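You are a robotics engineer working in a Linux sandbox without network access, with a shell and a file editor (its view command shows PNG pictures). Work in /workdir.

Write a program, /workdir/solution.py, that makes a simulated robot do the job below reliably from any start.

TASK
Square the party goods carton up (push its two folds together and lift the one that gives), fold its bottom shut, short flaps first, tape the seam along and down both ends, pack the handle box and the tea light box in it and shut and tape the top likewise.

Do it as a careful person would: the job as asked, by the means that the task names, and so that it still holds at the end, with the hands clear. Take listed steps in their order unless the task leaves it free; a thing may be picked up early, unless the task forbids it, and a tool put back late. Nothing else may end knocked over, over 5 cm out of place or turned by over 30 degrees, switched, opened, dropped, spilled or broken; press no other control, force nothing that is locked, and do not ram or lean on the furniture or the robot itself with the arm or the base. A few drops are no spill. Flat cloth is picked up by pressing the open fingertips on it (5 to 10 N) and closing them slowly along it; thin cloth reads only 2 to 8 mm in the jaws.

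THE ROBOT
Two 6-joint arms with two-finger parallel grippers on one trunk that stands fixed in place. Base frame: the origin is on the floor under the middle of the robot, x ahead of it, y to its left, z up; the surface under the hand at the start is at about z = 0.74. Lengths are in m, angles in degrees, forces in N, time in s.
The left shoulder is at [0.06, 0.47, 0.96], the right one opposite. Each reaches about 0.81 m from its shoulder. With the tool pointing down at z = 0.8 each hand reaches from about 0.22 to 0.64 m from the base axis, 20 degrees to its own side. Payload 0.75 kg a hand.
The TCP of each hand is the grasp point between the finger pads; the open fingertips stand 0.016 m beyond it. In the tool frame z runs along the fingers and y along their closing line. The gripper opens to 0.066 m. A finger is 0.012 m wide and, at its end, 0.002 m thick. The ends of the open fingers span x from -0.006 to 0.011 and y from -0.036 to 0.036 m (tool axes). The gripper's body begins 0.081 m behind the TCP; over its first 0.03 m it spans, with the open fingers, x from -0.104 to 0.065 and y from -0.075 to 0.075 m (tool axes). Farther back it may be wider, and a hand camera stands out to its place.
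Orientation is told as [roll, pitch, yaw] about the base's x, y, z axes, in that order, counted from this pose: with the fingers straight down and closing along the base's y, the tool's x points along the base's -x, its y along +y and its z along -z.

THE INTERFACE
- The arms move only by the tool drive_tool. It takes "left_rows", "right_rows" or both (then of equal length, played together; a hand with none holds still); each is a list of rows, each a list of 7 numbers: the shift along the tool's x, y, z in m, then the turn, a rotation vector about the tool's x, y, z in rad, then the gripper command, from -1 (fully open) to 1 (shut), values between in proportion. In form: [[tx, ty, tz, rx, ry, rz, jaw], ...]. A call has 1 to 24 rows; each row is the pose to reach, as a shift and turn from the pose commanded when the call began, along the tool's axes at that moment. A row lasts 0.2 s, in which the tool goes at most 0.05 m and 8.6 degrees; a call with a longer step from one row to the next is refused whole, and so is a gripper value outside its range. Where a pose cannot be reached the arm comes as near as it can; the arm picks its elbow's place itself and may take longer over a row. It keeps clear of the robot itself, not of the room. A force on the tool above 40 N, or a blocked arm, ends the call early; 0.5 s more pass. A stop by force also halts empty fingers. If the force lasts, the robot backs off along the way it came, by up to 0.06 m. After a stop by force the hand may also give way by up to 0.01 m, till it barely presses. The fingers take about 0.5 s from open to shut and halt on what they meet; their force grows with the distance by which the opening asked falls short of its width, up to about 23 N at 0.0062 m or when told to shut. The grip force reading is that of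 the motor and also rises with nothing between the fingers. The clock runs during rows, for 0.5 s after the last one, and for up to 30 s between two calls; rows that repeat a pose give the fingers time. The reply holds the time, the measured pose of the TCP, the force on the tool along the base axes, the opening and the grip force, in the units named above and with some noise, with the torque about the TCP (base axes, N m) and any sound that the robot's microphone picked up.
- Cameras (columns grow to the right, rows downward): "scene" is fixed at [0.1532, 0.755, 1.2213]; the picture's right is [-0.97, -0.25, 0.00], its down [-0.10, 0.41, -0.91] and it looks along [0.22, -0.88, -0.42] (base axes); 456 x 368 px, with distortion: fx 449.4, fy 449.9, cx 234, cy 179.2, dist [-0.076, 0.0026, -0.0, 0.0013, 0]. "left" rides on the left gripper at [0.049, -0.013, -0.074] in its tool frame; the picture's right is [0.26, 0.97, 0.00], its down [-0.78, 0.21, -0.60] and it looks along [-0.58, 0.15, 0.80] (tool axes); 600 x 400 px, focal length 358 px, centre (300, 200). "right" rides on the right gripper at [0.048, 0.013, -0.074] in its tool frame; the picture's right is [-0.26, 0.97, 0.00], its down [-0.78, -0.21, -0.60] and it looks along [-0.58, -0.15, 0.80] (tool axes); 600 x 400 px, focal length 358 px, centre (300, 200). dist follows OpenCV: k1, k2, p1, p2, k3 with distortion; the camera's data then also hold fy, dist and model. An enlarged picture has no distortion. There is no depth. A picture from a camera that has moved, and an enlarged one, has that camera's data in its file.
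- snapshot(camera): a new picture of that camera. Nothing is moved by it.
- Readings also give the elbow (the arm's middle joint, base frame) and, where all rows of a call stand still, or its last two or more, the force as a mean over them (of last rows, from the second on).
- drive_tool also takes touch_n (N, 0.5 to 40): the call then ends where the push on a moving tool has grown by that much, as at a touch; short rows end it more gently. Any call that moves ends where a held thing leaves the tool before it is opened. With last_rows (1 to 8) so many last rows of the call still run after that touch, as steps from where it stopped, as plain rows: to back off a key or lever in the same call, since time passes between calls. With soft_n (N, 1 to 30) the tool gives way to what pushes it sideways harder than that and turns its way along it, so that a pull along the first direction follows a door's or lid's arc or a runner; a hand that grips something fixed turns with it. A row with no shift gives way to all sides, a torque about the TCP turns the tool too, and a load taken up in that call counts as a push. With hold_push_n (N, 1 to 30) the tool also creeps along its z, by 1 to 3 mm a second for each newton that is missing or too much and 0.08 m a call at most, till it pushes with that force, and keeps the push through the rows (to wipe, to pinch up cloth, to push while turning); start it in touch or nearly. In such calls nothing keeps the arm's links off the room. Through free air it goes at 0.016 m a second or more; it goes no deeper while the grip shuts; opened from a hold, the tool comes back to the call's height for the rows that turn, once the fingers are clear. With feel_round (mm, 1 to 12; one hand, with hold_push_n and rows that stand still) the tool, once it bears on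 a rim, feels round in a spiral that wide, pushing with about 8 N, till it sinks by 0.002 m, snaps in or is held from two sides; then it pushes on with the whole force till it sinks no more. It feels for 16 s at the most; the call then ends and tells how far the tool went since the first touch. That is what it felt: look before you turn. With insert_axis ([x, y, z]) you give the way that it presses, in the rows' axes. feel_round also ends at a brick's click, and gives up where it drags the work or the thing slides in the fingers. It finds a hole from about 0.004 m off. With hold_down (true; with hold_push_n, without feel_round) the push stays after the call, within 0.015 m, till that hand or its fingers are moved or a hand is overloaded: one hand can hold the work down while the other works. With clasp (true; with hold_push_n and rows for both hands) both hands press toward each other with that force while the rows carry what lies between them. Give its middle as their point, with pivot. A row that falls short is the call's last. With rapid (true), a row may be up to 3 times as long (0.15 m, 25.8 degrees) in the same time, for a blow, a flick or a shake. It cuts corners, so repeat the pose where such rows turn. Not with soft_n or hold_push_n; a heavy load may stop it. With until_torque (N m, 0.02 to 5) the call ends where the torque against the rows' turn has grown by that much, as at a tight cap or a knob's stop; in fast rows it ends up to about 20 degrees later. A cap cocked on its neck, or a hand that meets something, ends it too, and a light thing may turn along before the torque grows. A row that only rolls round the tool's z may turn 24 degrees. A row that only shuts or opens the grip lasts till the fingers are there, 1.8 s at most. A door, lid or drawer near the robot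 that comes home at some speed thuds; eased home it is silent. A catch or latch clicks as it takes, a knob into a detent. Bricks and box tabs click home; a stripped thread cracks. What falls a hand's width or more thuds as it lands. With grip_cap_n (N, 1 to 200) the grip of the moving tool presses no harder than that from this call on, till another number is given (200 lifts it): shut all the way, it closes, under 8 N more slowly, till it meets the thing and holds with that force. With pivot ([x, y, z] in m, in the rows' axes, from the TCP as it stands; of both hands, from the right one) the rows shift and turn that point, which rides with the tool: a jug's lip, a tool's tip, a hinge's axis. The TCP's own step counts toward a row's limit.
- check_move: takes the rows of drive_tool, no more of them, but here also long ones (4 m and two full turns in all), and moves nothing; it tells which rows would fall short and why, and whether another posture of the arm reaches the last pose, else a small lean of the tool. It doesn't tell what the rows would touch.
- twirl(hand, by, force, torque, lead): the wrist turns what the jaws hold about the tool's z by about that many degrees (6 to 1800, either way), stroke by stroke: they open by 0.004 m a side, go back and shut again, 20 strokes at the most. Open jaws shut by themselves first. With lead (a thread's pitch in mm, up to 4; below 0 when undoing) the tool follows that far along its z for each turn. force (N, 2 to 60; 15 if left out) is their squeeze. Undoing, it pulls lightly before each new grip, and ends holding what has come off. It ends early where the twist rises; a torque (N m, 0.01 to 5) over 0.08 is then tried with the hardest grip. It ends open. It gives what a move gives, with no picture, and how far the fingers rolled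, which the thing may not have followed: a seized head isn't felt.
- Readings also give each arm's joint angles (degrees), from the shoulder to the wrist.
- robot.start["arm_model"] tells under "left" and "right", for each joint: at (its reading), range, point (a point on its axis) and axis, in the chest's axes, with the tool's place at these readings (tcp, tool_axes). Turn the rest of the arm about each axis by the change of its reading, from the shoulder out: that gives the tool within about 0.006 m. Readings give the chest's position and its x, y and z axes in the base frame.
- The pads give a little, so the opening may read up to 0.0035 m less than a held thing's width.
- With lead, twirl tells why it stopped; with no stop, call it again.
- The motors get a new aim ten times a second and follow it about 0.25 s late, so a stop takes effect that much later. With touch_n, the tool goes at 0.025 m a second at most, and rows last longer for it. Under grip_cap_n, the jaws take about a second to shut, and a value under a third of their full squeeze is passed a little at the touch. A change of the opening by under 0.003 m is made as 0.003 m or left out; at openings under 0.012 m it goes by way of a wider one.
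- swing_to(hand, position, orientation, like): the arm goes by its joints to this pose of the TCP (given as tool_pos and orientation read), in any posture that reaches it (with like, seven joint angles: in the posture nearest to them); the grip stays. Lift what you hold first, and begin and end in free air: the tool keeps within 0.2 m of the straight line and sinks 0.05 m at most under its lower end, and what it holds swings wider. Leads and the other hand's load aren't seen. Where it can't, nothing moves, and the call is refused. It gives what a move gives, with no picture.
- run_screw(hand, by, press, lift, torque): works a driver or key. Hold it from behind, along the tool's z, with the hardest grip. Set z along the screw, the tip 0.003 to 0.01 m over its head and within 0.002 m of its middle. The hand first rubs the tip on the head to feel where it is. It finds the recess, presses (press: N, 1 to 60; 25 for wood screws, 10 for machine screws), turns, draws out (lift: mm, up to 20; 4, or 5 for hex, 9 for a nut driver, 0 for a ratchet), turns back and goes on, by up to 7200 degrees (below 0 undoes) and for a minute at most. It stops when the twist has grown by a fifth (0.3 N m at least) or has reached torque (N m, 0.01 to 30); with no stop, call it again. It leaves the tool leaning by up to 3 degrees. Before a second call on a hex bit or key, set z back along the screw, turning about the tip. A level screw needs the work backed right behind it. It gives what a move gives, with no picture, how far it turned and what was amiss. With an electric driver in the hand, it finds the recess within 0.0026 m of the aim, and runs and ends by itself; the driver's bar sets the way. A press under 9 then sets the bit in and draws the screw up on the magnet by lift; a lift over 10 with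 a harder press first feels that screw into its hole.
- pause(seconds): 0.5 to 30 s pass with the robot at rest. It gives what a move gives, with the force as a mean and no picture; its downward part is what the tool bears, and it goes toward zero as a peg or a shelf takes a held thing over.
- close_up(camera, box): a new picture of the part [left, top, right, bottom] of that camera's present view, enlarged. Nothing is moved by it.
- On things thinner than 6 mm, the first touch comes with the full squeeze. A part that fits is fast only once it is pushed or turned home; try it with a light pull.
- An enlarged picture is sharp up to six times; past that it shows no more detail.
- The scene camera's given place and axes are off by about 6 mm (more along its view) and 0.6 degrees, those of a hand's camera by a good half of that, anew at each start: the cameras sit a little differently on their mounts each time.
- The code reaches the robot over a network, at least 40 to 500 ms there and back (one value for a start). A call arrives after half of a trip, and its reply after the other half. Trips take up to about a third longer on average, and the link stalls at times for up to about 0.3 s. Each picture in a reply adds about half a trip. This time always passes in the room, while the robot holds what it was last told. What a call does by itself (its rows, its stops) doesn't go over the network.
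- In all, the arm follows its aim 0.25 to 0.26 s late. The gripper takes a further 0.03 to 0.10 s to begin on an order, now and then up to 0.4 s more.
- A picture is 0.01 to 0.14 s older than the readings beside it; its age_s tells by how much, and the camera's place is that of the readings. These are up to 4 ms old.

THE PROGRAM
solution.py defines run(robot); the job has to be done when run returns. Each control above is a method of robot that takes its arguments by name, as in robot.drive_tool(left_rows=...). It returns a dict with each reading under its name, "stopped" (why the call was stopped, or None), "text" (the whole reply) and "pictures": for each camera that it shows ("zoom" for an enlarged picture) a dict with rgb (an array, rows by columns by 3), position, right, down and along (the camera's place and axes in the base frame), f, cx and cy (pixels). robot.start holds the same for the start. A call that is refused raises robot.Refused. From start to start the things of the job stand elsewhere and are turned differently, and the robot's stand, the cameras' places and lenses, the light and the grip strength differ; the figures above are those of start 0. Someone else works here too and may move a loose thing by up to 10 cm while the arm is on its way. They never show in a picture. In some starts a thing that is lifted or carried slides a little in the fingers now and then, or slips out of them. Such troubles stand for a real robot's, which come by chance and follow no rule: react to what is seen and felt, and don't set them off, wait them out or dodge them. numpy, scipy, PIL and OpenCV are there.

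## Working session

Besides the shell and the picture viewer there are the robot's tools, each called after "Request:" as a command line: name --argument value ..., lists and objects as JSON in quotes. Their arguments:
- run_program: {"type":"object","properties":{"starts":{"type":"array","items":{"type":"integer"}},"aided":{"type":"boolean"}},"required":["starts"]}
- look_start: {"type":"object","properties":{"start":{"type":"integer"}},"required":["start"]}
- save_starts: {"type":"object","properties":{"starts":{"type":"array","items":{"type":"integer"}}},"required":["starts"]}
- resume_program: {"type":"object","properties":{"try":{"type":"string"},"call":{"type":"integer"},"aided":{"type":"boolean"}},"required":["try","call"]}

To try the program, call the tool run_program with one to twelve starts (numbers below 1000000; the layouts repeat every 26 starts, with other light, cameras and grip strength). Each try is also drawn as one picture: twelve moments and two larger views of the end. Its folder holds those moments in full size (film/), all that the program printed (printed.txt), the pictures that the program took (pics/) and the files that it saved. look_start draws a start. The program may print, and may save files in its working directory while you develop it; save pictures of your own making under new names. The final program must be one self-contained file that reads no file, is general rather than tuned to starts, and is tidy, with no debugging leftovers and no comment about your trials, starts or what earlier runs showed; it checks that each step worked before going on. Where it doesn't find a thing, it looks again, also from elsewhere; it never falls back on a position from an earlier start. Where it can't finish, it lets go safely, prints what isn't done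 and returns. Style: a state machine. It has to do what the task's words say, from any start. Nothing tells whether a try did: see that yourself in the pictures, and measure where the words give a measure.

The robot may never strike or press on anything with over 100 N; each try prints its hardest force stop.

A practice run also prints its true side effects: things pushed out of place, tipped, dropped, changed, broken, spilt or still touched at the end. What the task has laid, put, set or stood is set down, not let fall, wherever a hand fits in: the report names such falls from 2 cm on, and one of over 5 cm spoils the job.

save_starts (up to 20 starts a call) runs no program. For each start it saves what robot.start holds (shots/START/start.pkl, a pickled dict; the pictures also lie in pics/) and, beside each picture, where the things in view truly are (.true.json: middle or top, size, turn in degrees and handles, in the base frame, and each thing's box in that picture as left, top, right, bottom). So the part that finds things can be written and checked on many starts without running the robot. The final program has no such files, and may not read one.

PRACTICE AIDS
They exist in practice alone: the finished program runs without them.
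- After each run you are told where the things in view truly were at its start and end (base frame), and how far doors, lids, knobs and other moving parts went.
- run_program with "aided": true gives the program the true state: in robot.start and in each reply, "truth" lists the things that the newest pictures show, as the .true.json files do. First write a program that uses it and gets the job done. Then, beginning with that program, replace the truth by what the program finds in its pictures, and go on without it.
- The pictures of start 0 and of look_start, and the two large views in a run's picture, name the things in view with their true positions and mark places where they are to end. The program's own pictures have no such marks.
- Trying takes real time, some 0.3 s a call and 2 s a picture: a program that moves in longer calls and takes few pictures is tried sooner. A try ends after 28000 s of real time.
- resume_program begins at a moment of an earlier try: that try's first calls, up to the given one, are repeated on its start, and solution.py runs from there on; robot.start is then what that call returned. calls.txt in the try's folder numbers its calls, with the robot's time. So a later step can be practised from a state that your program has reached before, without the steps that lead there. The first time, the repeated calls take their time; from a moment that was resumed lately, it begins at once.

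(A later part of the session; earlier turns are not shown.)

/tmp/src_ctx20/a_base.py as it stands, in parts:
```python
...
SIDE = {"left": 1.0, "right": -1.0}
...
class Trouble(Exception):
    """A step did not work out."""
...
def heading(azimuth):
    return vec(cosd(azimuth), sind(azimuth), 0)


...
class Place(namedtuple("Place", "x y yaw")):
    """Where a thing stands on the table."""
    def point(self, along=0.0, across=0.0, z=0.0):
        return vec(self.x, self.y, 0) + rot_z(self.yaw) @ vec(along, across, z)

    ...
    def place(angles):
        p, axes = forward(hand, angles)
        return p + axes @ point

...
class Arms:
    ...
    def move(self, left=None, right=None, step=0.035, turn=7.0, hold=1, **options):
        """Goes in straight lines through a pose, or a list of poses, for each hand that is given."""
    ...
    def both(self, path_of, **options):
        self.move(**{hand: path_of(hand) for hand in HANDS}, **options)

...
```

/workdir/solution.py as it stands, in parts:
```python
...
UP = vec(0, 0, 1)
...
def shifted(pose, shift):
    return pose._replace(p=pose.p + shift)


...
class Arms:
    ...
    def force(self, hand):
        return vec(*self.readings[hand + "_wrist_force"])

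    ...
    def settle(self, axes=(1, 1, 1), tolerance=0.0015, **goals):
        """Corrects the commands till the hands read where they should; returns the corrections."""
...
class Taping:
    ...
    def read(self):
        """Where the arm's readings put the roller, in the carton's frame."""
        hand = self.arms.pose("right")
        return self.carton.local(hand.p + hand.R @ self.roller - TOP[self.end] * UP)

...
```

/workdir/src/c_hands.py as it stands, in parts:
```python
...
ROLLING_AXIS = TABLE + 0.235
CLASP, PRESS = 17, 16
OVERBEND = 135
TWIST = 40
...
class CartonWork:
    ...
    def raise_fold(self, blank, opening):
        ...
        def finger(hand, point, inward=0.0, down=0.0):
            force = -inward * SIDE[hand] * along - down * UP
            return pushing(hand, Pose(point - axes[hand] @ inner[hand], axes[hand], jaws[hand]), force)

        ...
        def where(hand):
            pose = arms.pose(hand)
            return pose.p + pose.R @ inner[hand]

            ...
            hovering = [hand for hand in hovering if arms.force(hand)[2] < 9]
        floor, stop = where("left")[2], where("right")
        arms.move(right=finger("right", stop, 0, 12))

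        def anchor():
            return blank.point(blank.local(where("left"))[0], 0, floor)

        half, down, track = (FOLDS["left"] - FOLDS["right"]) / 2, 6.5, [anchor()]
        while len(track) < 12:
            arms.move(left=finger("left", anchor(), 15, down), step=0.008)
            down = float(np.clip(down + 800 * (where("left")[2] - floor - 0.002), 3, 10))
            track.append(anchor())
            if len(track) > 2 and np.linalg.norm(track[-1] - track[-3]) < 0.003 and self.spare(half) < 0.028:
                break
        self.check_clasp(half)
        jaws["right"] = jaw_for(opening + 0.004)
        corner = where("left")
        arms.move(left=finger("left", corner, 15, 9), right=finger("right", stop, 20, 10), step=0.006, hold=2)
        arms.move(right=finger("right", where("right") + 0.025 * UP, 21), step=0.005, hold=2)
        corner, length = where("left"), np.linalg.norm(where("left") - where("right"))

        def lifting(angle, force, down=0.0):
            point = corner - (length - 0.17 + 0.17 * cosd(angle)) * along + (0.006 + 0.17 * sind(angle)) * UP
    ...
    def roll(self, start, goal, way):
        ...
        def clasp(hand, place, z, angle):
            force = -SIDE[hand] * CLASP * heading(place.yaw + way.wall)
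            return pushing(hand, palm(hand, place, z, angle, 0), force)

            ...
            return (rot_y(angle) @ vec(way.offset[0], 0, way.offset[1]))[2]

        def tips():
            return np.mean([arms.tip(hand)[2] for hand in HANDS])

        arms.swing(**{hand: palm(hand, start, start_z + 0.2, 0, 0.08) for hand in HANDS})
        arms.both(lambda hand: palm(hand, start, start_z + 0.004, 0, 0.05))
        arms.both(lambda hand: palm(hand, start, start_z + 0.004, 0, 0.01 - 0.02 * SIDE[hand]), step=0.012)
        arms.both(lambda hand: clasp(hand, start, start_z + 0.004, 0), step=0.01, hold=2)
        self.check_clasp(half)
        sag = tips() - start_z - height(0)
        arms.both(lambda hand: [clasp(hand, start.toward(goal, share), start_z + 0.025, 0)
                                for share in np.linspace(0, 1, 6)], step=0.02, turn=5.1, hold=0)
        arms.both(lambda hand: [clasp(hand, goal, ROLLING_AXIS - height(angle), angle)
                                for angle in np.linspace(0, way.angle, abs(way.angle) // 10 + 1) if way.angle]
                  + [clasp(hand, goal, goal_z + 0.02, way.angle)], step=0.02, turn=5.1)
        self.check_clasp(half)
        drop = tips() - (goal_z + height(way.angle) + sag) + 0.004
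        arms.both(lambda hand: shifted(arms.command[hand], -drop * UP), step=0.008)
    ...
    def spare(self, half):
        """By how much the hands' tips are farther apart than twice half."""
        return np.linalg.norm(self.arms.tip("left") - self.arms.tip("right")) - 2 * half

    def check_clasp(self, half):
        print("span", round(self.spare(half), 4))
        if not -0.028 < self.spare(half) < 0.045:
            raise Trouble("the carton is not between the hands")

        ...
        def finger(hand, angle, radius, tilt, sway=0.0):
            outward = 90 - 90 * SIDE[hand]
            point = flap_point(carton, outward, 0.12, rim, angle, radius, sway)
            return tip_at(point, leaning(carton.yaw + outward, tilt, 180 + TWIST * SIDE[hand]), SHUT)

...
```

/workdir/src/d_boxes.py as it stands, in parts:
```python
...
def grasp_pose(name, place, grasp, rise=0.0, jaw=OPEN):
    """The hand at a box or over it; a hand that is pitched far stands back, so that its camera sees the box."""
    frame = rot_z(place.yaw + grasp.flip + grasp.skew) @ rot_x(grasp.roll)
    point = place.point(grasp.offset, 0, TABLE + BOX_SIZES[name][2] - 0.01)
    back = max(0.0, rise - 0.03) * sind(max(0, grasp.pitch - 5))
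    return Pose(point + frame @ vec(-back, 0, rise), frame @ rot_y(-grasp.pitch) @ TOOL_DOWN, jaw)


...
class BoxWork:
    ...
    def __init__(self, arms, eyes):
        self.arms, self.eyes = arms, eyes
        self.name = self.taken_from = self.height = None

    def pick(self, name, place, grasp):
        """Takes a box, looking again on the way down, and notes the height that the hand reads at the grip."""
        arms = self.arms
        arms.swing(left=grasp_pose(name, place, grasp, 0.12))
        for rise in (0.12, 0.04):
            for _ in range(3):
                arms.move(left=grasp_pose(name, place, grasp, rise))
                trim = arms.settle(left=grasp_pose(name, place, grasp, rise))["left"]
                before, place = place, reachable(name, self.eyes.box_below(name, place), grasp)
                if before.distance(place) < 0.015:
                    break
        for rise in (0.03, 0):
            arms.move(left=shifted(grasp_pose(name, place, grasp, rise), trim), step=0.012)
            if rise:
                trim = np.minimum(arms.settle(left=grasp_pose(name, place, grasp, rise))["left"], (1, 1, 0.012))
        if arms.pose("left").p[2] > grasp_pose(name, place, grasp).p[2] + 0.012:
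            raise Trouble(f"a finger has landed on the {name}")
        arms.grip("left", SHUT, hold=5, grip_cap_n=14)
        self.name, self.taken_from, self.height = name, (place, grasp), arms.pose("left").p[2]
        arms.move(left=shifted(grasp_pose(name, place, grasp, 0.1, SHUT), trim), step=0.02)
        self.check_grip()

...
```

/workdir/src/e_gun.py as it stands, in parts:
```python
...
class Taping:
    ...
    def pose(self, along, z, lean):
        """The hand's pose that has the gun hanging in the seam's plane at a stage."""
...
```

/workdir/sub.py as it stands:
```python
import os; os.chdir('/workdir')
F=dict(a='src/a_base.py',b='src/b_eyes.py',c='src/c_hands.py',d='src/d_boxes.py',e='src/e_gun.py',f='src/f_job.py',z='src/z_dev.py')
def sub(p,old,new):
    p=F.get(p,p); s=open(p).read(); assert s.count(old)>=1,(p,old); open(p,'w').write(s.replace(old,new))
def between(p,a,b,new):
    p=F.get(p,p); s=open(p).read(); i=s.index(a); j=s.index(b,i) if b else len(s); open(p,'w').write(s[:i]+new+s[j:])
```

```bash
cd /workdir && grep "==\|!!\|lying\|span\|gave" runs/135_start99/log.txt | cut -c1-130 | head -60; grep -B6 -A3 "!!" runs/135_start101/log.txt | cut -c1-170; grep drag runs/135_start100/trace.txt | cut -c1-120 | head -40
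```

```text
== [0] bottom survey t=0
== [3] bottom make_room t=3
== [25] bottom make_room t=42
== [51] bottom make_room t=85
== [55] bottom place_blank t=91
   [59] lying (409 -72 110.8)err(-12 -0 0.8) open 2 lw=2 sup 0.91
== [73] bottom place_blank t=120
   [77] lying (378 -73 93.2)err(-18 0 0.2) open 2 lw=2 sup 0.94
== [77] bottom square_up t=123
span 0.0424
gave 0.037272958532947875
== [107] bottom stand_up t=180
   [111] lying (373 -65 93.2)err(-23 6 0.2) open -1 lw=2 sup 0.92 0.70 0.64 0.58
== [111] bottom place_blank t=183
   [115] lying (378 -70 92.9)err(-18 1 -0.1) open 2 lw=2 sup 0.92 0.95 0.64 0.49
== [115] bottom square_up t=188
span 0.0447
gave 0.03706506177754065
== [144] bottom stand_up t=244
   [148] lying (378 -46 90.3)err(-23 5 0.3) open -1 lw=2 sup 0.93 0.93 0.61 0.57
== [148] bottom place_blank t=248
   [152] lying (383 -49 90.1)err(-18 2 0.1) open 2 lw=2 sup 0.95 0.96 0.70 0.56
== [163] bottom place_blank t=272
   [167] lying (387 -60 88.9)err(-23 6 0.9) open -1 lw=2 sup 0.94 0.77 0.73 0.73
== [167] bottom square_up t=275
span 0.05
   !! ('the carton is not between the hands',) [('square_up', 1921), ('raise_fold', 1045), ('check_clasp', 1128)]
== [186] bottom recover t=304
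== [194] bottom place_blank t=319
   [198] lying (387 -59 88.9)err(-23 7 0.9) open -1  sup 0.94 0.73 0.61 0.59
== [198] bottom square_up t=321
span 0.0063
gave 0.022158724137363806
== [226] bottom stand_up t=376
   [230] lying (436 -64 69.1)err(-4 3 1.1) open 69 lw=68 sup 0.08 0.69 0.87 0.87
span 0.0088
span 0.0049
== [240] bottom check_standing t=409
== [244] bottom break_short_flaps t=414
== [265] bottom break_short_flaps t=447
== [269] bottom crease_short_flaps t=450
== [279] bottom check_short_flaps t=477
== [283] bottom turn_for_taping t=482
== [298] bottom turn_for_taping t=508
   [3] gun (504 -717 -0.4) sup 0.73
== [3] bottom make_room t=3
   [7] boxes h(387 -11 -40.5)err(3 -3 -0.5) t(567 4 -71.0)err(11 0 1.0) sup 0.97 0.97
park handle box Place(x=np.float64(0.3870292892476211), y=np.float64(-0.011007967352595325), yaw=np.float64(-40.49151304896575)) Grasp(flip=0, pitch=10, roll=0, skew=0, o
   [14] box_below h(385 -20 -38.5)err(1 -12 1.5) sup 0.95 0.95
   [17] box_below h(381 -17 -38.7)err(-3 -9 1.3) sup 0.97 0.97
   !! ('a finger has landed on the handle box',) [('make_room', 1877), ('park', 1895), ('pick', 1375)]
make_room: a finger has landed on the handle box
== [23] bottom recover t=30
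   left [ 0.383  -0.0207  0.781 ] [57.7, 53.2, 0.0, 59.3, -3.8, 57.7, 20.6] [-0.2, 0.3, 3.0] 0.066
[62] drag:977 r (353 -380 877) d(3 -1 5) F(-0 0 4) w0   
[63] drag:978 r (353 -378 771) d(3 1 4) F(1 1 2) w0   
[64] drag:980 r (353 -378 755) d(3 1 3) F(1 1 4) w0   
[65] drag:980 r (353 -378 754) d(5 1 4) F(-2 0 8) w0   
[66] drag:980 r (353 -378 754) d(6 2 6) F(-0 -0 11) w0   
[67] drag:980 r (353 -378 754) d(7 2 7) F(1 0 14) w0   
[68] drag:984 r (353 -369 754) d(8 -7 7) F(-1 -7 18) w0   
[69] drag:984 r (353 -351 754) d(7 -8 7) F(-5 -8 16) w0   
[70] drag:984 r (354 -333 754) d(8 -8 7) F(-6 -8 16) w0   
[71] drag:984 r (354 -315 754) d(8 -9 7) F(-5 -8 18) w0   
[72] drag:984 r (355 -298 754) d(9 -10 7) F(-5 -10 19) w0   
[73] drag:984 r (357 -280 754) d(10 -11 6) F(-5 -11 19) w0   
[74] drag:984 r (357 -261 754) d(10 -10 6) F(-4 -9 13) w0   
[75] drag:984 r (357 -243 754) d(10 -11 7) F(-5 -9 16) w0   
[76] drag:984 r (358 -224 754) d(12 -10 7) F(-4 -11 19) w0   
[77] drag:984 r (360 -205 754) d(12 -11 7) F(-4 -10 17) w0   
[78] drag:984 r (360 -187 753) d(12 -11 6) F(-4 -10 16) w0   
[79] drag:985 r (348 -183 772) d(-2 -9 -10) F(-1 -0 -6) w0   
[80] drag:986 r (348 -183 861) d(-2 -9 -11) F(0 0 -5) w0   
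```

```bash
cd /workdir && grep raise_fold runs/135_start99/trace.txt | cut -c1-125 | sed -n '1,22p;72,92p'; grep -h "^span\|^gave" runs/13[245]*/log.txt | grep -B1 gave | paste - - - | cut -c1-30 | tr '\n' ';'
```

```text
[78] raise_fold:1025 l (373 69 865) d(2 4 -5) F(2 -1 3) w0 r (397 -385 879) d(1 4 4) F(1 -1 4) w20   
[79] raise_fold:1026 l (371 69 755) d(1 4 -5) F(0 -0 4) w0 r (399 -385 768) d(3 4 3) F(1 -1 4) w20   
[80] raise_fold:1030 l (371 71 746) d(5 1 9) F(-6 9 25) w0 r (395 -385 751) d(3 4 2) F(1 -0 3) w20   
[81] raise_fold:1030 r (395 -385 748) d(3 4 3) F(1 0 2) w20   
[82] raise_fold:1030 r (394 -385 745) d(2 4 3) F(-0 -1 3) w20   
[83] raise_fold:1030 r (394 -385 744) d(2 4 5) F(-1 -3 8) w20   
[84] raise_fold:1030 r (395 -386 744) d(3 4 7) F(-6 -3 18) w19   
[85] raise_fold:1033 r (395 -386 744) d(6 0 6) F(1 -4 12) w19   
[86] raise_fold:1040 l (371 70 747) d(20 17 -0) F(0 11 17) w0   
[87] raise_fold:1040 l (371 70 747) d(19 19 -2) F(-4 14 15) w0   
[88] raise_fold:1040 l (371 70 747) d(18 19 -3) F(-2 12 13) w0   
[89] raise_fold:1040 l (371 70 747) d(18 20 -5) F(-2 14 13) w0   
[90] raise_fold:1040 l (371 70 747) d(18 20 -5) F(-3 12 12) w0   
[91] raise_fold:1040 l (371 70 747) d(18 19 -4) F(-2 10 10) w0   
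[92] raise_fold:1040 l (371 69 747) d(17 19 -4) F(-1 9 10) w0   
[93] raise_fold:1040 l (370 69 747) d(17 19 -4) F(-1 10 8) w0   
[94] raise_fold:1040 l (370 68 747) d(17 19 -4) F(-3 9 8) w0   
[95] raise_fold:1040 l (369 67 747) d(16 18 -4) F(-2 11 9) w0   
[96] raise_fold:1040 l (369 66 747) d(16 19 -4) F(-4 12 11) w0   
[97] raise_fold:1048 l (369 64 747) d(20 14 2) F(2 8 14) w0 r (394 -383 745) d(13 -25 7) F(1 -19 19) w25   
[98] raise_fold:1049 r (384 -350 766) d(-1 2 -4) F(6 0 -6) w24   
[99] raise_fold:1057 l (368 65 747) d(16 11 4) F(-2 10 17) w0 r (378 -299 845) d(-4 1 -7) F(-0 -1 -5) w24   
[180] raise_fold:1040 l (390 85 747) d(21 23 -3) F(2 10 12) w0   
[181] raise_fold:1040 l (390 85 747) d(21 23 -3) F(2 10 11) w0   
[182] raise_fold:1040 l (390 85 747) d(21 23 -3) F(2 9 12) w0   
[183] raise_fold:1040 l (390 85 747) d(21 23 -3) F(2 10 12) w0   
[184] raise_fold:1040 l (390 85 747) d(21 23 -3) F(2 10 12) w0   
[185] raise_fold:1040 l (390 85 747) d(21 23 -3) F(1 10 12) w0   
[186] raise_fold:1040 l (390 85 747) d(21 23 -3) F(2 9 11) w0   
[199] raise_fold:1025 l (387 78 866) d(-2 -0 -4) F(-1 1 2) w0 r (378 -376 873) d(-2 0 -2) F(1 -0 2) w20   
[200] raise_fold:1026 l (386 79 757) d(-3 1 -3) F(2 -1 4) w0 r (379 -376 763) d(-2 0 -1) F(1 0 3) w20   
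[201] raise_fold:1030 l (385 81 747) d(0 -2 9) F(-5 8 24) w0 r (375 -376 748) d(-2 -0 -1) F(1 -0 4) w20   
[202] raise_fold:1030 r (374 -376 745) d(-3 0 -1) F(1 0 4) w20   
[203] raise_fold:1030 r (375 -376 744) d(-2 -0 1) F(-3 -3 13) w19   
[204] raise_fold:1033 r (375 -377 744) d(5 -0 5) F(-0 -3 22) w18   
[205] raise_fold:1040 l (386 80 747) d(19 20 1) F(-1 15 18) w0   
[206] raise_fold:1040 l (386 80 747) d(18 21 -1) F(-4 17 16) w0   
[207] raise_fold:1040 l (385 77 747) d(17 19 -2) F(-3 15 13) w0   
[208] raise_fold:1040 l (384 72 747) d(15 18 -3) F(-3 12 9) w0   
[209] raise_fold:1040 l (382 66 747) d(14 17 -3) F(-5 15 13) w0   
[210] raise_fold:1040 l (381 60 748) d(14 17 -3) F(-4 13 11) w0   
[211] raise_fold:1040 l (380 54 748) d(13 17 -3) F(-4 13 11) w0   
[212] raise_fold:1040 l (380 49 748) d(13 18 -3) F(-6 14 13) w0   
span 0.0071	gave 0.01509962185;span 0.0153	gave 0.01810727518;span 0.0108	gave 0.01963742947;span 0.0101	gave 0.01967439733;span 0.0058	gave 0.02103191922;span 0.0101	gave 0.01708726469;span 0.0071	gave 0.01476076905;span 0.0085	gave 0.02022889448;span 0.0198	gave 0.01795424539;span 0.0135	gave 0.02145748698;span 0.0122	gave 0.02093232038;span 0.0091	gave 0.01367501283;span 0.0025	gave 0.02154371128;span 0.0088	gave 0.01710866232;span 0.0118	gave 0.01590891412;span 0.0098	gave 0.01752302825;span -0.0013	gave 0.0148016707;span 0.0151	gave 0.01980819435;span 0.0095	gave 0.02003454293;span 0.0162	gave 0.00175177179;gave 0.02217237378246839	--	sp;gave 0.019039639951901	--	span;gave 0.017770465449182316	--	s;gave 0.017616552563620047	--	s;gave 0.016424230602891166	--	s;gave 0.014968287371138533	--	s;gave 0.020906677614061175	--	s;gave 0.037272958532947875	span;--	span 0.0063	gave 0.02215872;
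```

```bash
cd /workdir && grep "pick:" runs/135_start101/trace.txt | cut -c1-125 | sed -n 1,26p; python3 - <<'E'
from sub import *
sub('c','''        while len(track) < 12:
            arms.move(left=finger("left", anchor(), 15, down), step=0.008)
            down = float(np.clip(down + 800 * (where("left")[2] - floor - 0.002), 3, 10))
            track.append(anchor())
            if len(track) > 2 and np.linalg.norm(track[-1] - track[-3]) < 0.003 and self.spare(half) < 0.028:
                break
''','''        while len(track) < 16:
            arms.move(left=finger("left", anchor(), 15, down), step=0.008)
            track.append(anchor())
            apart = self.spare(half) > 0.028
            if len(track) > 2 and np.linalg.norm(track[-1] - track[-3]) < 0.003 and not apart:
                break
            sticking = apart and np.linalg.norm(track[-1] - track[-2]) < 0.003
            down = np.clip(down + 800 * (where("left")[2] - floor - 0.002) - 1.5 * sticking, min(3, down - 3 * sticking), 10)
''')
sub('c','''            force = -SIDE[hand] * CLASP * heading(place.yaw + way.wall)
''','''            force = -SIDE[hand] * squeeze * heading(place.yaw + way.wall)
''')
sub('c','''        arms.both(lambda hand: clasp(hand, start, start_z + 0.004, 0), step=0.01, hold=2)
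        self.check_clasp(half)
''','''        for squeeze in CLASPS:
            with contextlib.suppress(Trouble):
                arms.both(lambda hand: clasp(hand, start, start_z + 0.004, 0), step=0.01, hold=2)
                break
        else:
            raise Trouble("the hands are stopped short of their clasp")
        self.check_clasp(half)
''')
sub('c','CLASP, PRESS = 17, 16\n','CLASPS, PRESS = (17, 15, 13), 16\n')
sub('d','''        self.name = self.taken_from = self.height = None
''','''        self.name = self.taken_from = self.height = None
        self.landings = 0
''')
sub('d','''        for rise in (0.03, 0):
''','''        place = Place(*place.point(0, (0, 0.005, -0.005)[self.landings % 3])[:2], place.yaw)
        for rise in (0.03, 0):
''')
sub('d','''            raise Trouble(f"a finger has landed on the {name}")
''','''            self.landings += 1
            raise Trouble(f"a finger has landed on the {name}")
''')
sub('d','''        self.name, self.taken_from, self.height = name, (place, grasp), arms.pose("left").p[2]
''','''        self.name, self.taken_from, self.height, self.landings = name, (place, grasp), arms.pose("left").p[2], 0
''')
E
```

```text
[8] pick:1362 l (376 -4 877) d(-5 2 5) F(-6 10 -0) w66   
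[9] pick:1365 l (376 -4 877) d(-5 2 5) F(-5 8 -0) w66   
[10] pick:1366 l (383 -7 871) d(-3 1 4) F(-6 10 -1) w66   
[11] pick:1366 l (383 -6 869) d(-1 0 2) F(3 -5 2) w66   
[12] pick:1366 l (382 -6 869) d(0 -0 -1) F(4 -6 0) w66   
[13] pick:1366 l (382 -6 869) d(1 0 -4) F(3 -6 -1) w66   
[15] pick:1365 l (385 -16 795) d(1 3 4) F(-6 10 1) w66   
[16] pick:1366 l (384 -20 791) d(-0 2 3) F(-6 10 2) w66   
[18] pick:1371 l (382 -20 782) d(2 -1 4) F(2 -2 2) w66   
[19] pick:1373 l (379 -16 774) d(1 1 -3) F(4 -7 0) w66   
[20] pick:1373 l (379 -15 777) d(-1 3 -8) F(-2 3 -3) w66   
[21] pick:1373 l (380 -17 783) d(-2 2 -6) F(-3 5 -2) w66   
[22] pick:1373 l (380 -18 784) d(-2 1 -4) F(1 -2 -0) w66   
[23] pick:1371 l (383 -21 765) d(1 -2 7) F(-0 0 3) w66   
[35] pick:1362 l (377 -2 861) d(-4 3 -11) F(-7 10 -0) w66   
[36] pick:1365 l (377 -3 861) d(-3 3 -10) F(-5 9 0) w66   
[37] pick:1366 l (381 -6 872) d(-3 3 -11) F(-8 11 -1) w66   
[39] pick:1365 l (382 -14 781) d(-3 6 -11) F(-5 8 2) w66   
[40] pick:1366 l (386 -19 791) d(-1 6 -11) F(-6 9 1) w66   
[42] pick:1371 l (382 -16 779) d(-2 7 -13) F(3 -6 1) w66   
[43] pick:1373 l (381 -16 779) d(-2 7 -16) F(-0 0 -1) w66   
[44] pick:1373 l (380 -16 781) d(-2 8 -17) F(-3 6 -1) w66   
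[45] pick:1371 l (383 -20 758) d(0 3 -5) F(1 -1 3) w66   
[46] pick:1376 l (382 -20 757) d(0 4 -6) F(-0 1 3) w54   
[47] pick:1378 l (374 -11 834) d(-3 8 -30) F(2 -1 -5) w54   
[57] pick:1362 l (531 92 867) d(-5 -0 -6) F(-3 2 3) w66   
```

```bash
cd /workdir && python3 - <<'E'
from sub import *
between('d','        for rise in (0.03, 0):\n','            self.landings += 1','''        over, goal = (grasp_pose(name, place, grasp, rise) for rise in (0.03, 0))
        arms.move(left=shifted(over, trim), step=0.012)
        trim = np.minimum(arms.settle(left=over)["left"], (1, 1, 0.012))
        arms.move(left=shifted(goal, trim), step=0.012)
        for _ in range(2):
            high = arms.pose("left").p[2] - goal.p[2]
            if high > 0.007 and arms.force("left")[2] < 9:
                arms.move(left=shifted(arms.command["left"], -min(high, 0.01) * UP), step=0.008)
        if arms.pose("left").p[2] > goal.p[2] + 0.012:
''')
E
sed -n '/def pick/,/def holds/p' src/d_boxes.py; python3 build.py troubles=8 && python3 -c "import ast;ast.parse(open('solution.py').read())"; grep -B3 -A8 "gave 0.0017" runs/13*/log.txt | cut -c1-150 | head -20
```

```text
    def pick(self, name, place, grasp):
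        """Takes a box, looking again on the way down, and notes the height that the hand reads at the grip."""
        arms = self.arms
        arms.swing(left=grasp_pose(name, place, grasp, 0.12))
        for rise in (0.12, 0.04):
            for _ in range(3):
                arms.move(left=grasp_pose(name, place, grasp, rise))
                trim = arms.settle(left=grasp_pose(name, place, grasp, rise))["left"]
                before, place = place, reachable(name, self.eyes.box_below(name, place), grasp)
                if before.distance(place) < 0.015:
                    break
        place = Place(*place.point(0, (0, 0.005, -0.005)[self.landings % 3])[:2], place.yaw)
        over, goal = (grasp_pose(name, place, grasp, rise) for rise in (0.03, 0))
        arms.move(left=shifted(over, trim), step=0.012)
        trim = np.minimum(arms.settle(left=over)["left"], (1, 1, 0.012))
        arms.move(left=shifted(goal, trim), step=0.012)
        for _ in range(2):
            high = arms.pose("left").p[2] - goal.p[2]
            if high > 0.007 and arms.force("left")[2] < 9:
                arms.move(left=shifted(arms.command["left"], -min(high, 0.01) * UP), step=0.008)
        if arms.pose("left").p[2] > goal.p[2] + 0.012:
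            self.landings += 1
            raise Trouble(f"a finger has landed on the {name}")
        arms.grip("left", SHUT, hold=5, grip_cap_n=14)
        self.name, self.taken_from, self.height, self.landings = name, (place, grasp), arms.pose("left").p[2], 0
        arms.move(left=shifted(grasp_pose(name, place, grasp, 0.1, SHUT), trim), step=0.02)
        self.check_grip()

    def holds(self):
runs/135_start86/log.txt-   [90] lying (380 -92 93.8)err(-10 -1 0.8) open 2 lw=2 sup 0.95
runs/135_start86/log.txt-== [90] bottom square_up t=158
runs/135_start86/log.txt-span 0.0162
runs/135_start86/log.txt:gave 0.0017517717970017
runs/135_start86/log.txt-== [108] bottom stand_up t=201
runs/135_start86/log.txt-   [112] lying (386 -99 92.2)err(-10 4 1.2) open -0 lw=2 sup 0.95 0.91 0.73 0.55
runs/135_start86/log.txt-== [112] bottom place_blank t=205
runs/135_start86/log.txt-   [116] lying (386 -101 92.2)err(-10 2 1.2) open 1  sup 0.95 0.89 0.73 0.55
runs/135_start86/log.txt-== [116] bottom square_up t=210
runs/135_start86/log.txt-span 0.0145
runs/135_start86/log.txt-gave 0.02217237378246839
runs/135_start86/log.txt-== [141] bottom stand_up t=268
```

Request:
run_program --starts '[105,111,112,117,118,120,122,123,124,125,126,127]' --aided true

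```text
start 105: the program ran to its end; ended at 808 s after 447 calls; force stops 0; side effects: goods lights is still touched; picture: runs/136_start105/film.png
truly, at the start (base frame, m): party goods carton middle [0.396, -0.169, 0.742], turned -83.0 degrees; handle box middle [0.391, 0.161, 0.759], turned -55.0 degrees; party goods carton inside top [0.342, -0.176, 0.828], turned -83.0 degrees; tea light box middle [0.528, 0.097, 0.758], turned 88.0 degrees; party goods carton left wall middle [0.392, -0.134, 0.749], turned to 2.0 degrees (shut 90.0, open 0.0); party goods carton left bottom flap middle [0.293, -0.147, 0.749], turned to 0.0 degrees (shut 90.0, open 0.0); party goods carton front bottom flap middle [0.293, -0.182, 0.742], turned to 0.0 degrees (shut 90.0, open 0.0); party goods carton back wall middle [0.418, -0.338, 0.752], turned to 178.0 degrees (shut 90.0, open 0.0); party goods carton back bottom flap middle [0.315, -0.351, 0.752], turned to 0.0 degrees (shut 90.0, open 0.0); party goods carton left top flap middle [0.491, -0.121, 0.749], turned to 0.0 degrees (shut 90.0, open 0.0); party goods carton front top flap middle [0.499, -0.156, 0.742], turned to 0.0 degrees (shut 90.0, open 0.0); party goods carton back top flap middle [0.521, -0.324, 0.752], turned to 0.0 degrees (shut 90.0, open 0.0)
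truly, at the end (base frame, m): party goods carton middle [0.266, -0.05, 0.802], turned 87.0 degrees; handle box middle [0.389, -0.078, 0.766], turned -95.0 degrees; tea light box middle [0.326, -0.069, 0.981], turned 92.0 degrees; party goods carton front top flap middle [0.265, -0.05, 0.906], turned to -1.4 degrees (shut 90.0, open 0.0); party goods carton left top flap middle [0.347, -0.172, 0.902], turned to 0.0 degrees (shut 90.0, open 0.0); party goods carton back top flap middle [0.439, -0.051, 0.906], turned to 0.9 degrees (shut 90.0, open 0.0); party goods carton right top flap middle [0.358, 0.071, 0.902], turned to -0.0 degrees (shut 90.0, open 0.0); party goods carton left wall middle [0.347, -0.172, 0.802], turned to 87.8 degrees (shut 90.0, open 0.0); party goods carton back wall middle [0.44, -0.052, 0.802], turned to 92.2 degrees (shut 90.0, open 0.0); party goods carton right wall middle [0.359, 0.071, 0.802], turned to 87.8 degrees (shut 90.0, open 0.0); party goods carton front bottom flap middle [0.309, -0.052, 0.742], turned to 90.0 degrees (shut 90.0, open 0.0); party goods carton left bottom flap middle [0.348, -0.129, 0.745], turned to 89.7 degrees (shut 90.0, open 0.0); party goods carton right bottom flap middle [0.358, 0.028, 0.745], turned to 89.7 degrees (shut 90.0, open 0.0)
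truly, parts that move: party goods carton left wall turns from 90 (shut) to 0 (open) degrees: 2 at the start, 2 to 133.2 on the way, 87.8 at the end; party goods carton left bottom flap turns from 90 (shut) to 0 (open) degrees: 0 at the start, 0 to 162.6 on the way, 89.7 at the end; party goods carton front bottom flap turns from 90 (shut) to 0 (open) degrees: 0 at the start, -3.9 to 90.4 on the way, 90 at the end; party goods carton back wall turns from 90 (shut) to 0 (open) degrees: 178 at the start, 46.8 to 178 on the way, 92.2 at the end; party goods carton back bottom flap turns from 90 (shut) to 0 (open) degrees: 0 at the start, -3.2 to 90.3 on the way, 90 at the end; party goods carton left top flap turns from 90 (shut) to 0 (open) degrees: 0 at the start, 0 to 0 on the way, 0 at the end; party goods carton front top flap turns from 90 (shut) to 0 (open) degrees: 0 at the start, -1.7 to 2.3 on the way, -1.4 at the end; party goods carton back top flap turns from 90 (shut) to 0 (open) degrees: 0 at the start, -3.7 to 7.4 on the way, 0.9 at the end
rips {'far': 4, 'top': 10, 'near': 3}
pack handle box -0.005101681318937623 [-0.0102 -0.034   0.7835]
pack tea light box 0.01687135164814202 [-0.0202  0.0265  0.7987]
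pack: the tea light box does not come down on the carton's floor
recover: left hand out of reach, approached as far as the arm can: row 11 (row 11: the arm is stretched
recover: left hand out of reach, approached as far as the arm can: row 1 (row 1: the arm is stretched
recover: left hand out of reach, approached as far as the arm can: row 1 (row 1: the arm is stretched
recover: left hand out of reach, approached as far as the arm can: row 1 (row 1: the arm is stretched
recover: left hand out of reach, approached as far as the arm can: row 1 (row 1: the arm is stretched
recover: left hand out of reach, approached as far as the arm can: row 1 (row 1: the arm is stretched
recover: left hand out of reach, approached as far as the arm can: row 1 (row 1: the arm is stretched
recover: left hand out of reach, approached as far as the arm can: row 1 (row 1: the arm is stretched
END top recover ['pack the tea light box', 'fold the top shut', 'tape the top']

start 111: the program ran to its end; ended at 1043 s after 610 calls; force stops 0; side effects: none; picture: runs/136_start111/film.png
truly, at the start (base frame, m): party goods carton middle [0.387, -0.025, 0.742], turned -90.0 degrees; handle box middle [0.359, 0.245, 0.759], turned -70.0 degrees; party goods carton inside top [0.332, -0.025, 0.828], turned -90.0 degrees; tea light box middle [0.573, 0.256, 0.758], turned 177.0 degrees; party goods carton back wall middle [0.386, -0.195, 0.752], turned to 178.0 degrees (shut 90.0, open 0.0); party goods carton back bottom flap middle [0.282, -0.194, 0.752], turned to 0.0 degrees (shut 90.0, open 0.0); party goods carton front bottom flap middle [0.283, -0.025, 0.742], turned to 0.0 degrees (shut 90.0, open 0.0); party goods carton left wall middle [0.387, 0.01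, 0.749], turned to 2.0 degrees (shut 90.0, open 0.0); party goods carton left bottom flap middle [0.287, 0.011, 0.749], turned to 0.0 degrees (shut 90.0, open 0.0); party goods carton back top flap middle [0.49, -0.196, 0.752], turned to 0.0 degrees (shut 90.0, open 0.0); party goods carton front top flap middle [0.491, -0.026, 0.742], turned to 0.0 degrees (shut 90.0, open 0.0); party goods carton left top flap middle [0.487, 0.009, 0.749], turned to 0.0 degrees (shut 90.0, open 0.0); carton leaflet middle [0.753, -0.084, 0.873], turned -92.0 degrees
truly, at the end (base frame, m): party goods carton middle [0.372, -0.201, 0.802], turned 167.0 degrees; party goods carton back top flap middle [0.398, -0.073, 0.863], turned to 90.2 degrees (shut 90.0, open 0.0); party goods carton back wall middle [0.408, -0.031, 0.802], turned to 91.8 degrees (shut 90.0, open 0.0); party goods carton left top flap middle [0.466, -0.136, 0.859], turned to 90.8 degrees (shut 90.0, open 0.0); party goods carton right top flap middle [0.314, -0.097, 0.858], turned to 91.1 degrees (shut 90.0, open 0.0); party goods carton front top flap middle [0.382, -0.159, 0.863], turned to 89.8 degrees (shut 90.0, open 0.0); party goods carton left wall middle [0.508, -0.145, 0.802], turned to 88.2 degrees (shut 90.0, open 0.0); party goods carton right wall middle [0.271, -0.088, 0.802], turned to 88.2 degrees (shut 90.0, open 0.0); carton leaflet middle [0.753, -0.084, 0.873], turned -92.0 degrees; blue tape gun middle [0.435, -0.534, 0.769], turned -3.0 degrees
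truly, parts that move: party goods carton back wall turns from 90 (shut) to 0 (open) degrees: 178 at the start, 50.1 to 178 on the way, 91.8 at the end; party goods carton back bottom flap turns from 90 (shut) to 0 (open) degrees: 0 at the start, -5.6 to 90.3 on the way, 90 at the end; party goods carton front bottom flap turns from 90 (shut) to 0 (open) degrees: 0 at the start, -3 to 90.3 on the way, 90 at the end; party goods carton left wall turns from 90 (shut) to 0 (open) degrees: 2 at the start, 2 to 129.9 on the way, 88.2 at the end; party goods carton left bottom flap turns from 90 (shut) to 0 (open) degrees: 0 at the start, -2.1 to 160.7 on the way, 89.8 at the end; party goods carton back top flap turns from 90 (shut) to 0 (open) degrees: 0 at the start, -6.4 to 90.4 on the way, 90.2 at the end; party goods carton front top flap turns from 90 (shut) to 0 (open) degrees: 0 at the start, -3.9 to 90.2 on the way, 89.8 at the end; party goods carton left top flap turns from 90 (shut) to 0 (open) degrees: 0 at the start, -0.7 to 165 on the way, 90.8 at the end
rips {'far': 3, 'top': 11, 'near': 3}
pack handle box -0.0011016813189376196 [-0.0119 -0.0353  0.7834]
pack tea light box 0.004571351648142041 [-0.0156  0.0301  0.7861]
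rips {'far': 4, 'top': 12, 'near': 4}
END top None []

start 112: the program ran to its end; ended at 1083 s after 648 calls; force stops 0; side effects: none; picture: runs/136_start112/film.png
truly, at the start (base frame, m): party goods carton middle [0.392, -0.237, 0.742], turned -70.0 degrees; handle box middle [0.399, 0.173, 0.759], turned 160.0 degrees; party goods carton inside top [0.341, -0.255, 0.828], turned -70.0 degrees; tea light box middle [0.487, 0.01, 0.758], turned 166.0 degrees; party goods carton back bottom flap middle [0.352, -0.432, 0.752], turned to 0.0 degrees (shut 90.0, open 0.0); party goods carton back wall middle [0.45, -0.397, 0.752], turned to 178.0 degrees (shut 90.0, open 0.0); party goods carton front bottom flap middle [0.295, -0.272, 0.742], turned to 0.0 degrees (shut 90.0, open 0.0); party goods carton left bottom flap middle [0.286, -0.238, 0.749], turned to 0.0 degrees (shut 90.0, open 0.0); party goods carton left wall middle [0.38, -0.204, 0.749], turned to 2.0 degrees (shut 90.0, open 0.0); party goods carton back top flap middle [0.548, -0.361, 0.752], turned to 0.0 degrees (shut 90.0, open 0.0); party goods carton front top flap middle [0.49, -0.201, 0.742], turned to 0.0 degrees (shut 90.0, open 0.0); party goods carton left top flap middle [0.474, -0.17, 0.749], turned to 0.0 degrees (shut 90.0, open 0.0); blue tape gun middle [0.427, -0.698, 0.769], turned 7.0 degrees
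truly, at the end (base frame, m): party goods carton middle [0.376, -0.201, 0.802], turned 166.0 degrees; party goods carton back top flap middle [0.401, -0.073, 0.863], turned to 90.2 degrees (shut 90.0, open 0.0); party goods carton back wall middle [0.411, -0.031, 0.802], turned to 92.3 degrees (shut 90.0, open 0.0); party goods carton left top flap middle [0.469, -0.136, 0.859], turned to 90.0 degrees (shut 90.0, open 0.0); party goods carton right top flap middle [0.317, -0.095, 0.857], turned to 92.3 degrees (shut 90.0, open 0.0); party goods carton front top flap middle [0.386, -0.159, 0.863], turned to 90.2 degrees (shut 90.0, open 0.0); party goods carton left wall middle [0.512, -0.145, 0.802], turned to 87.7 degrees (shut 90.0, open 0.0); party goods carton right wall middle [0.275, -0.086, 0.802], turned to 87.7 degrees (shut 90.0, open 0.0)
truly, parts that move: party goods carton back bottom flap turns from 90 (shut) to 0 (open) degrees: 0 at the start, -2.5 to 90.3 on the way, 90 at the end; party goods carton back wall turns from 90 (shut) to 0 (open) degrees: 178 at the start, 48 to 178 on the way, 92.3 at the end; party goods carton front bottom flap turns from 90 (shut) to 0 (open) degrees: 0 at the start, -2 to 90.5 on the way, 90 at the end; party goods carton left bottom flap turns from 90 (shut) to 0 (open) degrees: 0 at the start, 0 to 166.7 on the way, 89.8 at the end; party goods carton left wall turns from 90 (shut) to 0 (open) degrees: 2 at the start, 2 to 132 on the way, 87.7 at the end; party goods carton back top flap turns from 90 (shut) to 0 (open) degrees: 0 at the start, -9.7 to 90.3 on the way, 90.2 at the end; party goods carton front top flap turns from 90 (shut) to 0 (open) degrees: 0 at the start, -2.4 to 90.3 on the way, 90.2 at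 the end; party goods carton left top flap turns from 90 (shut) to 0 (open) degrees: 0 at the start, -1.2 to 148.8 on the way, 90 at the end
rips {'far': 4, 'top': 13, 'near': 4}
pack handle box 0.0015983186810624161 [-0.014  -0.0345  0.7863]
pack tea light box 0.0018713516481420056 [-0.0161  0.0288  0.7866]
rips {'far': 5, 'top': 12, 'near': 3}
END top None []

start 117: the program ran to its end; ended at 1185 s after 624 calls; force stops 0; side effects: none; picture: runs/136_start117/film.png
truly, at the start (base frame, m): party goods carton middle [0.43, -0.03, 0.742], turned -90.0 degrees; handle box middle [0.366, 0.178, 0.759], turned 103.0 degrees; party goods carton inside top [0.375, -0.03, 0.828], turned -90.0 degrees; tea light box middle [0.586, 0.275, 0.758], turned 90.0 degrees; party goods carton left bottom flap middle [0.33, 0.005, 0.749], turned to 0.0 degrees (shut 90.0, open 0.0); party goods carton front bottom flap middle [0.326, -0.03, 0.742], turned to 0.0 degrees (shut 90.0, open 0.0); party goods carton back bottom flap middle [0.326, -0.2, 0.752], turned to 0.0 degrees (shut 90.0, open 0.0); party goods carton left wall middle [0.43, 0.005, 0.749], turned to 2.0 degrees (shut 90.0, open 0.0); party goods carton back wall middle [0.43, -0.2, 0.752], turned to 178.0 degrees (shut 90.0, open 0.0); party goods carton left top flap middle [0.53, 0.005, 0.749], turned to 0.0 degrees (shut 90.0, open 0.0); party goods carton front top flap middle [0.534, -0.03, 0.742], turned to 0.0 degrees (shut 90.0, open 0.0); party goods carton back top flap middle [0.534, -0.2, 0.752], turned to 0.0 degrees (shut 90.0, open 0.0)
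truly, at the end (base frame, m): party goods carton middle [0.374, -0.188, 0.802], turned 162.0 degrees; party goods carton back top flap middle [0.41, -0.062, 0.863], turned to 90.3 degrees (shut 90.0, open 0.0); party goods carton back wall middle [0.423, -0.021, 0.802], turned to 92.0 degrees (shut 90.0, open 0.0); party goods carton right top flap middle [0.324, -0.078, 0.856], turned to 93.6 degrees (shut 90.0, open 0.0); party goods carton left top flap middle [0.473, -0.13, 0.859], turned to 90.0 degrees (shut 90.0, open 0.0); party goods carton front top flap middle [0.388, -0.147, 0.863], turned to 90.2 degrees (shut 90.0, open 0.0); party goods carton right wall middle [0.283, -0.066, 0.802], turned to 88.0 degrees (shut 90.0, open 0.0); party goods carton left wall middle [0.515, -0.142, 0.802], turned to 88.0 degrees (shut 90.0, open 0.0); blue tape gun middle [0.441, -0.493, 0.769], turned 10.0 degrees
truly, parts that move: party goods carton left bottom flap turns from 90 (shut) to 0 (open) degrees: 0 at the start, 0 to 167.5 on the way, 89.8 at the end; party goods carton front bottom flap turns from 90 (shut) to 0 (open) degrees: 0 at the start, -3.9 to 90.4 on the way, 90 at the end; party goods carton back bottom flap turns from 90 (shut) to 0 (open) degrees: 0 at the start, -2.3 to 90.4 on the way, 90 at the end; party goods carton left wall turns from 90 (shut) to 0 (open) degrees: 2 at the start, 2 to 129.6 on the way, 88 at the end; party goods carton back wall turns from 90 (shut) to 0 (open) degrees: 178 at the start, 50.4 to 178 on the way, 92 at the end; party goods carton left top flap turns from 90 (shut) to 0 (open) degrees: 0 at the start, 0 to 148.6 on the way, 90 at the end; party goods carton front top flap turns from 90 (shut) to 0 (open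) degrees: 0 at the start, -3.2 to 90.4 on the way, 90.2 at the end; party goods carton back top flap turns from 90 (shut) to 0 (open) degrees: 0 at the start, -1.4 to 90.4 on the way, 90.3 at the end
rips {'far': 3, 'top': 12, 'near': 3}
pack handle box -0.0025016813189375764 [-0.009  -0.0359  0.7822]
pack tea light box 0.004771351648142019 [-0.0133  0.0314  0.7895]
rips {'far': 3, 'top': 11, 'near': 4}
END top None []

start 118: the program ran to its end; ended at 1283 s after 691 calls; force stops 0; side effects: none; picture: runs/136_start118/film.png
truly, at the start (base frame, m): party goods carton middle [0.442, -0.072, 0.742], turned -72.0 degrees; handle box middle [0.407, 0.299, 0.759], turned 96.0 degrees; party goods carton inside top [0.39, -0.089, 0.828], turned -72.0 degrees; tea light box middle [0.561, 0.269, 0.758], turned 33.0 degrees; party goods carton left bottom flap middle [0.336, -0.07, 0.749], turned to 0.0 degrees (shut 90.0, open 0.0); party goods carton front bottom flap middle [0.343, -0.104, 0.742], turned to 0.0 degrees (shut 90.0, open 0.0); party goods carton left wall middle [0.431, -0.039, 0.749], turned to 2.0 degrees (shut 90.0, open 0.0); party goods carton back bottom flap middle [0.396, -0.266, 0.752], turned to 0.0 degrees (shut 90.0, open 0.0); party goods carton back wall middle [0.495, -0.234, 0.752], turned to 178.0 degrees (shut 90.0, open 0.0); party goods carton left top flap middle [0.526, -0.008, 0.749], turned to 0.0 degrees (shut 90.0, open 0.0); party goods carton front top flap middle [0.541, -0.04, 0.742], turned to 0.0 degrees (shut 90.0, open 0.0)
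truly, at the end (base frame, m): party goods carton middle [0.386, -0.186, 0.802], turned 167.0 degrees; party goods carton back top flap middle [0.409, -0.058, 0.863], turned to 89.9 degrees (shut 90.0, open 0.0); party goods carton back wall middle [0.418, -0.016, 0.802], turned to 92.0 degrees (shut 90.0, open 0.0); party goods carton left top flap middle [0.479, -0.119, 0.856], turned to 93.7 degrees (shut 90.0, open 0.0); party goods carton right top flap middle [0.326, -0.083, 0.857], turned to 92.9 degrees (shut 90.0, open 0.0); party goods carton front top flap middle [0.396, -0.144, 0.863], turned to 90.3 degrees (shut 90.0, open 0.0); party goods carton left wall middle [0.521, -0.127, 0.802], turned to 88.0 degrees (shut 90.0, open 0.0); party goods carton right wall middle [0.283, -0.075, 0.802], turned to 88.0 degrees (shut 90.0, open 0.0); carton leaflet middle [0.752, -0.024, 0.873], turned -93.0 degrees
truly, parts that move: party goods carton left bottom flap turns from 90 (shut) to 0 (open) degrees: 0 at the start, -1.3 to 165.2 on the way, 89.7 at the end; party goods carton front bottom flap turns from 90 (shut) to 0 (open) degrees: 0 at the start, -3.2 to 90.4 on the way, 90 at the end; party goods carton left wall turns from 90 (shut) to 0 (open) degrees: 2 at the start, 2 to 135 on the way, 88 at the end; party goods carton back bottom flap turns from 90 (shut) to 0 (open) degrees: 0 at the start, -3.6 to 90.4 on the way, 90 at the end; party goods carton back wall turns from 90 (shut) to 0 (open) degrees: 178 at the start, 45 to 178 on the way, 92 at the end; party goods carton left top flap turns from 90 (shut) to 0 (open) degrees: 0 at the start, -0.1 to 167.8 on the way, 93.7 at the end; party goods carton front top flap turns from 90 (shut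) to 0 (open) degrees: 0 at the start, -4.1 to 90.4 on the way, 90.3 at the end; party goods carton back top flap turns from 90 (shut) to 0 (open) degrees: -0 at the start, -5.8 to 90.4 on the way, 89.9 at the end
make_room: stopped in row 7 (left hand): the held thing left the tool
rips {'far': 4, 'top': 12, 'near': 2}
pack handle box -0.0016016813189376755 [-0.0097 -0.0333  0.7856]
pack tea light box -0.0007286483518579301 [-0.0099  0.0333  0.7832]
rips {'far': 3, 'top': 12, 'near': 4}
END top None []

start 120: the program ran to its end; ended at 1455 s after 751 calls; force stops 0; side effects: none; picture: runs/136_start120/film.png
truly, at the start (base frame, m): party goods carton middle [0.336, -0.152, 0.742], turned -78.0 degrees; handle box middle [0.441, 0.188, 0.759], turned -85.0 degrees; party goods carton inside top [0.283, -0.163, 0.828], turned -78.0 degrees; tea light box middle [0.284, 0.082, 0.758], turned 57.0 degrees; party goods carton back top flap middle [0.472, -0.297, 0.752], turned to 0.0 degrees (shut 90.0, open 0.0); party goods carton back wall middle [0.37, -0.318, 0.752], turned to 178.0 degrees (shut 90.0, open 0.0); party goods carton left top flap middle [0.427, -0.097, 0.749], turned to 0.0 degrees (shut 90.0, open 0.0); party goods carton left wall middle [0.329, -0.117, 0.749], turned to 2.0 degrees (shut 90.0, open 0.0); party goods carton front top flap middle [0.438, -0.131, 0.742], turned to 0.0 degrees (shut 90.0, open 0.0); party goods carton back bottom flap middle [0.269, -0.339, 0.752], turned to 0.0 degrees (shut 90.0, open 0.0); party goods carton left bottom flap middle [0.231, -0.137, 0.749], turned to 0.0 degrees (shut 90.0, open 0.0); party goods carton front bottom flap middle [0.234, -0.172, 0.742], turned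 to 0.0 degrees (shut 90.0, open 0.0); carton leaflet middle [0.762, -0.312, 0.873], turned -87.0 degrees; blue tape gun middle [0.524, -0.621, 0.769], turned 1.0 degrees
truly, at the end (base frame, m): blue tape gun middle [0.301, -0.558, 0.789], turned 74.0 degrees; party goods carton front top flap middle [0.389, -0.152, 0.863], turned to 90.2 degrees (shut 90.0, open 0.0); party goods carton left top flap middle [0.473, -0.129, 0.859], turned to 90.1 degrees (shut 90.0, open 0.0); party goods carton right top flap middle [0.321, -0.088, 0.857], turned to 92.9 degrees (shut 90.0, open 0.0); party goods carton left wall middle [0.515, -0.138, 0.802], turned to 87.8 degrees (shut 90.0, open 0.0); party goods carton back top flap middle [0.404, -0.066, 0.863], turned to 90.3 degrees (shut 90.0, open 0.0)
truly, parts that move: party goods carton back top flap turns from 90 (shut) to 0 (open) degrees: 0 at the start, -1.4 to 90.3 on the way, 90.3 at the end; party goods carton back wall turns from 90 (shut) to 0 (open) degrees: 178 at the start, 47.8 to 178 on the way, 92.2 at the end; party goods carton left top flap turns from 90 (shut) to 0 (open) degrees: 0 at the start, 0 to 148.8 on the way, 90.1 at the end; party goods carton left wall turns from 90 (shut) to 0 (open) degrees: 2 at the start, 2 to 132.2 on the way, 87.8 at the end; party goods carton front top flap turns from 90 (shut) to 0 (open) degrees: 0 at the start, -3.1 to 90.3 on the way, 90.2 at the end; party goods carton back bottom flap turns from 90 (shut) to 0 (open) degrees: 0 at the start, -2.5 to 90.3 on the way, 90 at the end; party goods carton left bottom flap turns from 90 (shut) to 0 (open) degrees: 0 at the start, 0 to 166.9 on the way, 89.7 at the end; party goods carton front bottom flap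 turns from 90 (shut) to 0 (open) degrees: 0 at the start, -3 to 90.4 on the way, 90 at the end
rips {'far': 4, 'top': 12, 'near': 3}
pack handle box -0.0033016813189375993 [-0.0111 -0.0358  0.7815]
pack tea light box 0.0007713516481420157 [-0.0121  0.0276  0.7829]
return_gun: stopped in row 24 (right hand): the held thing left the tool
check_gun_home: the tape gun is not seen
check_gun_home: the tape gun is not seen
check_gun_home: the tape gun is not seen
check_gun_home: the tape gun is not seen
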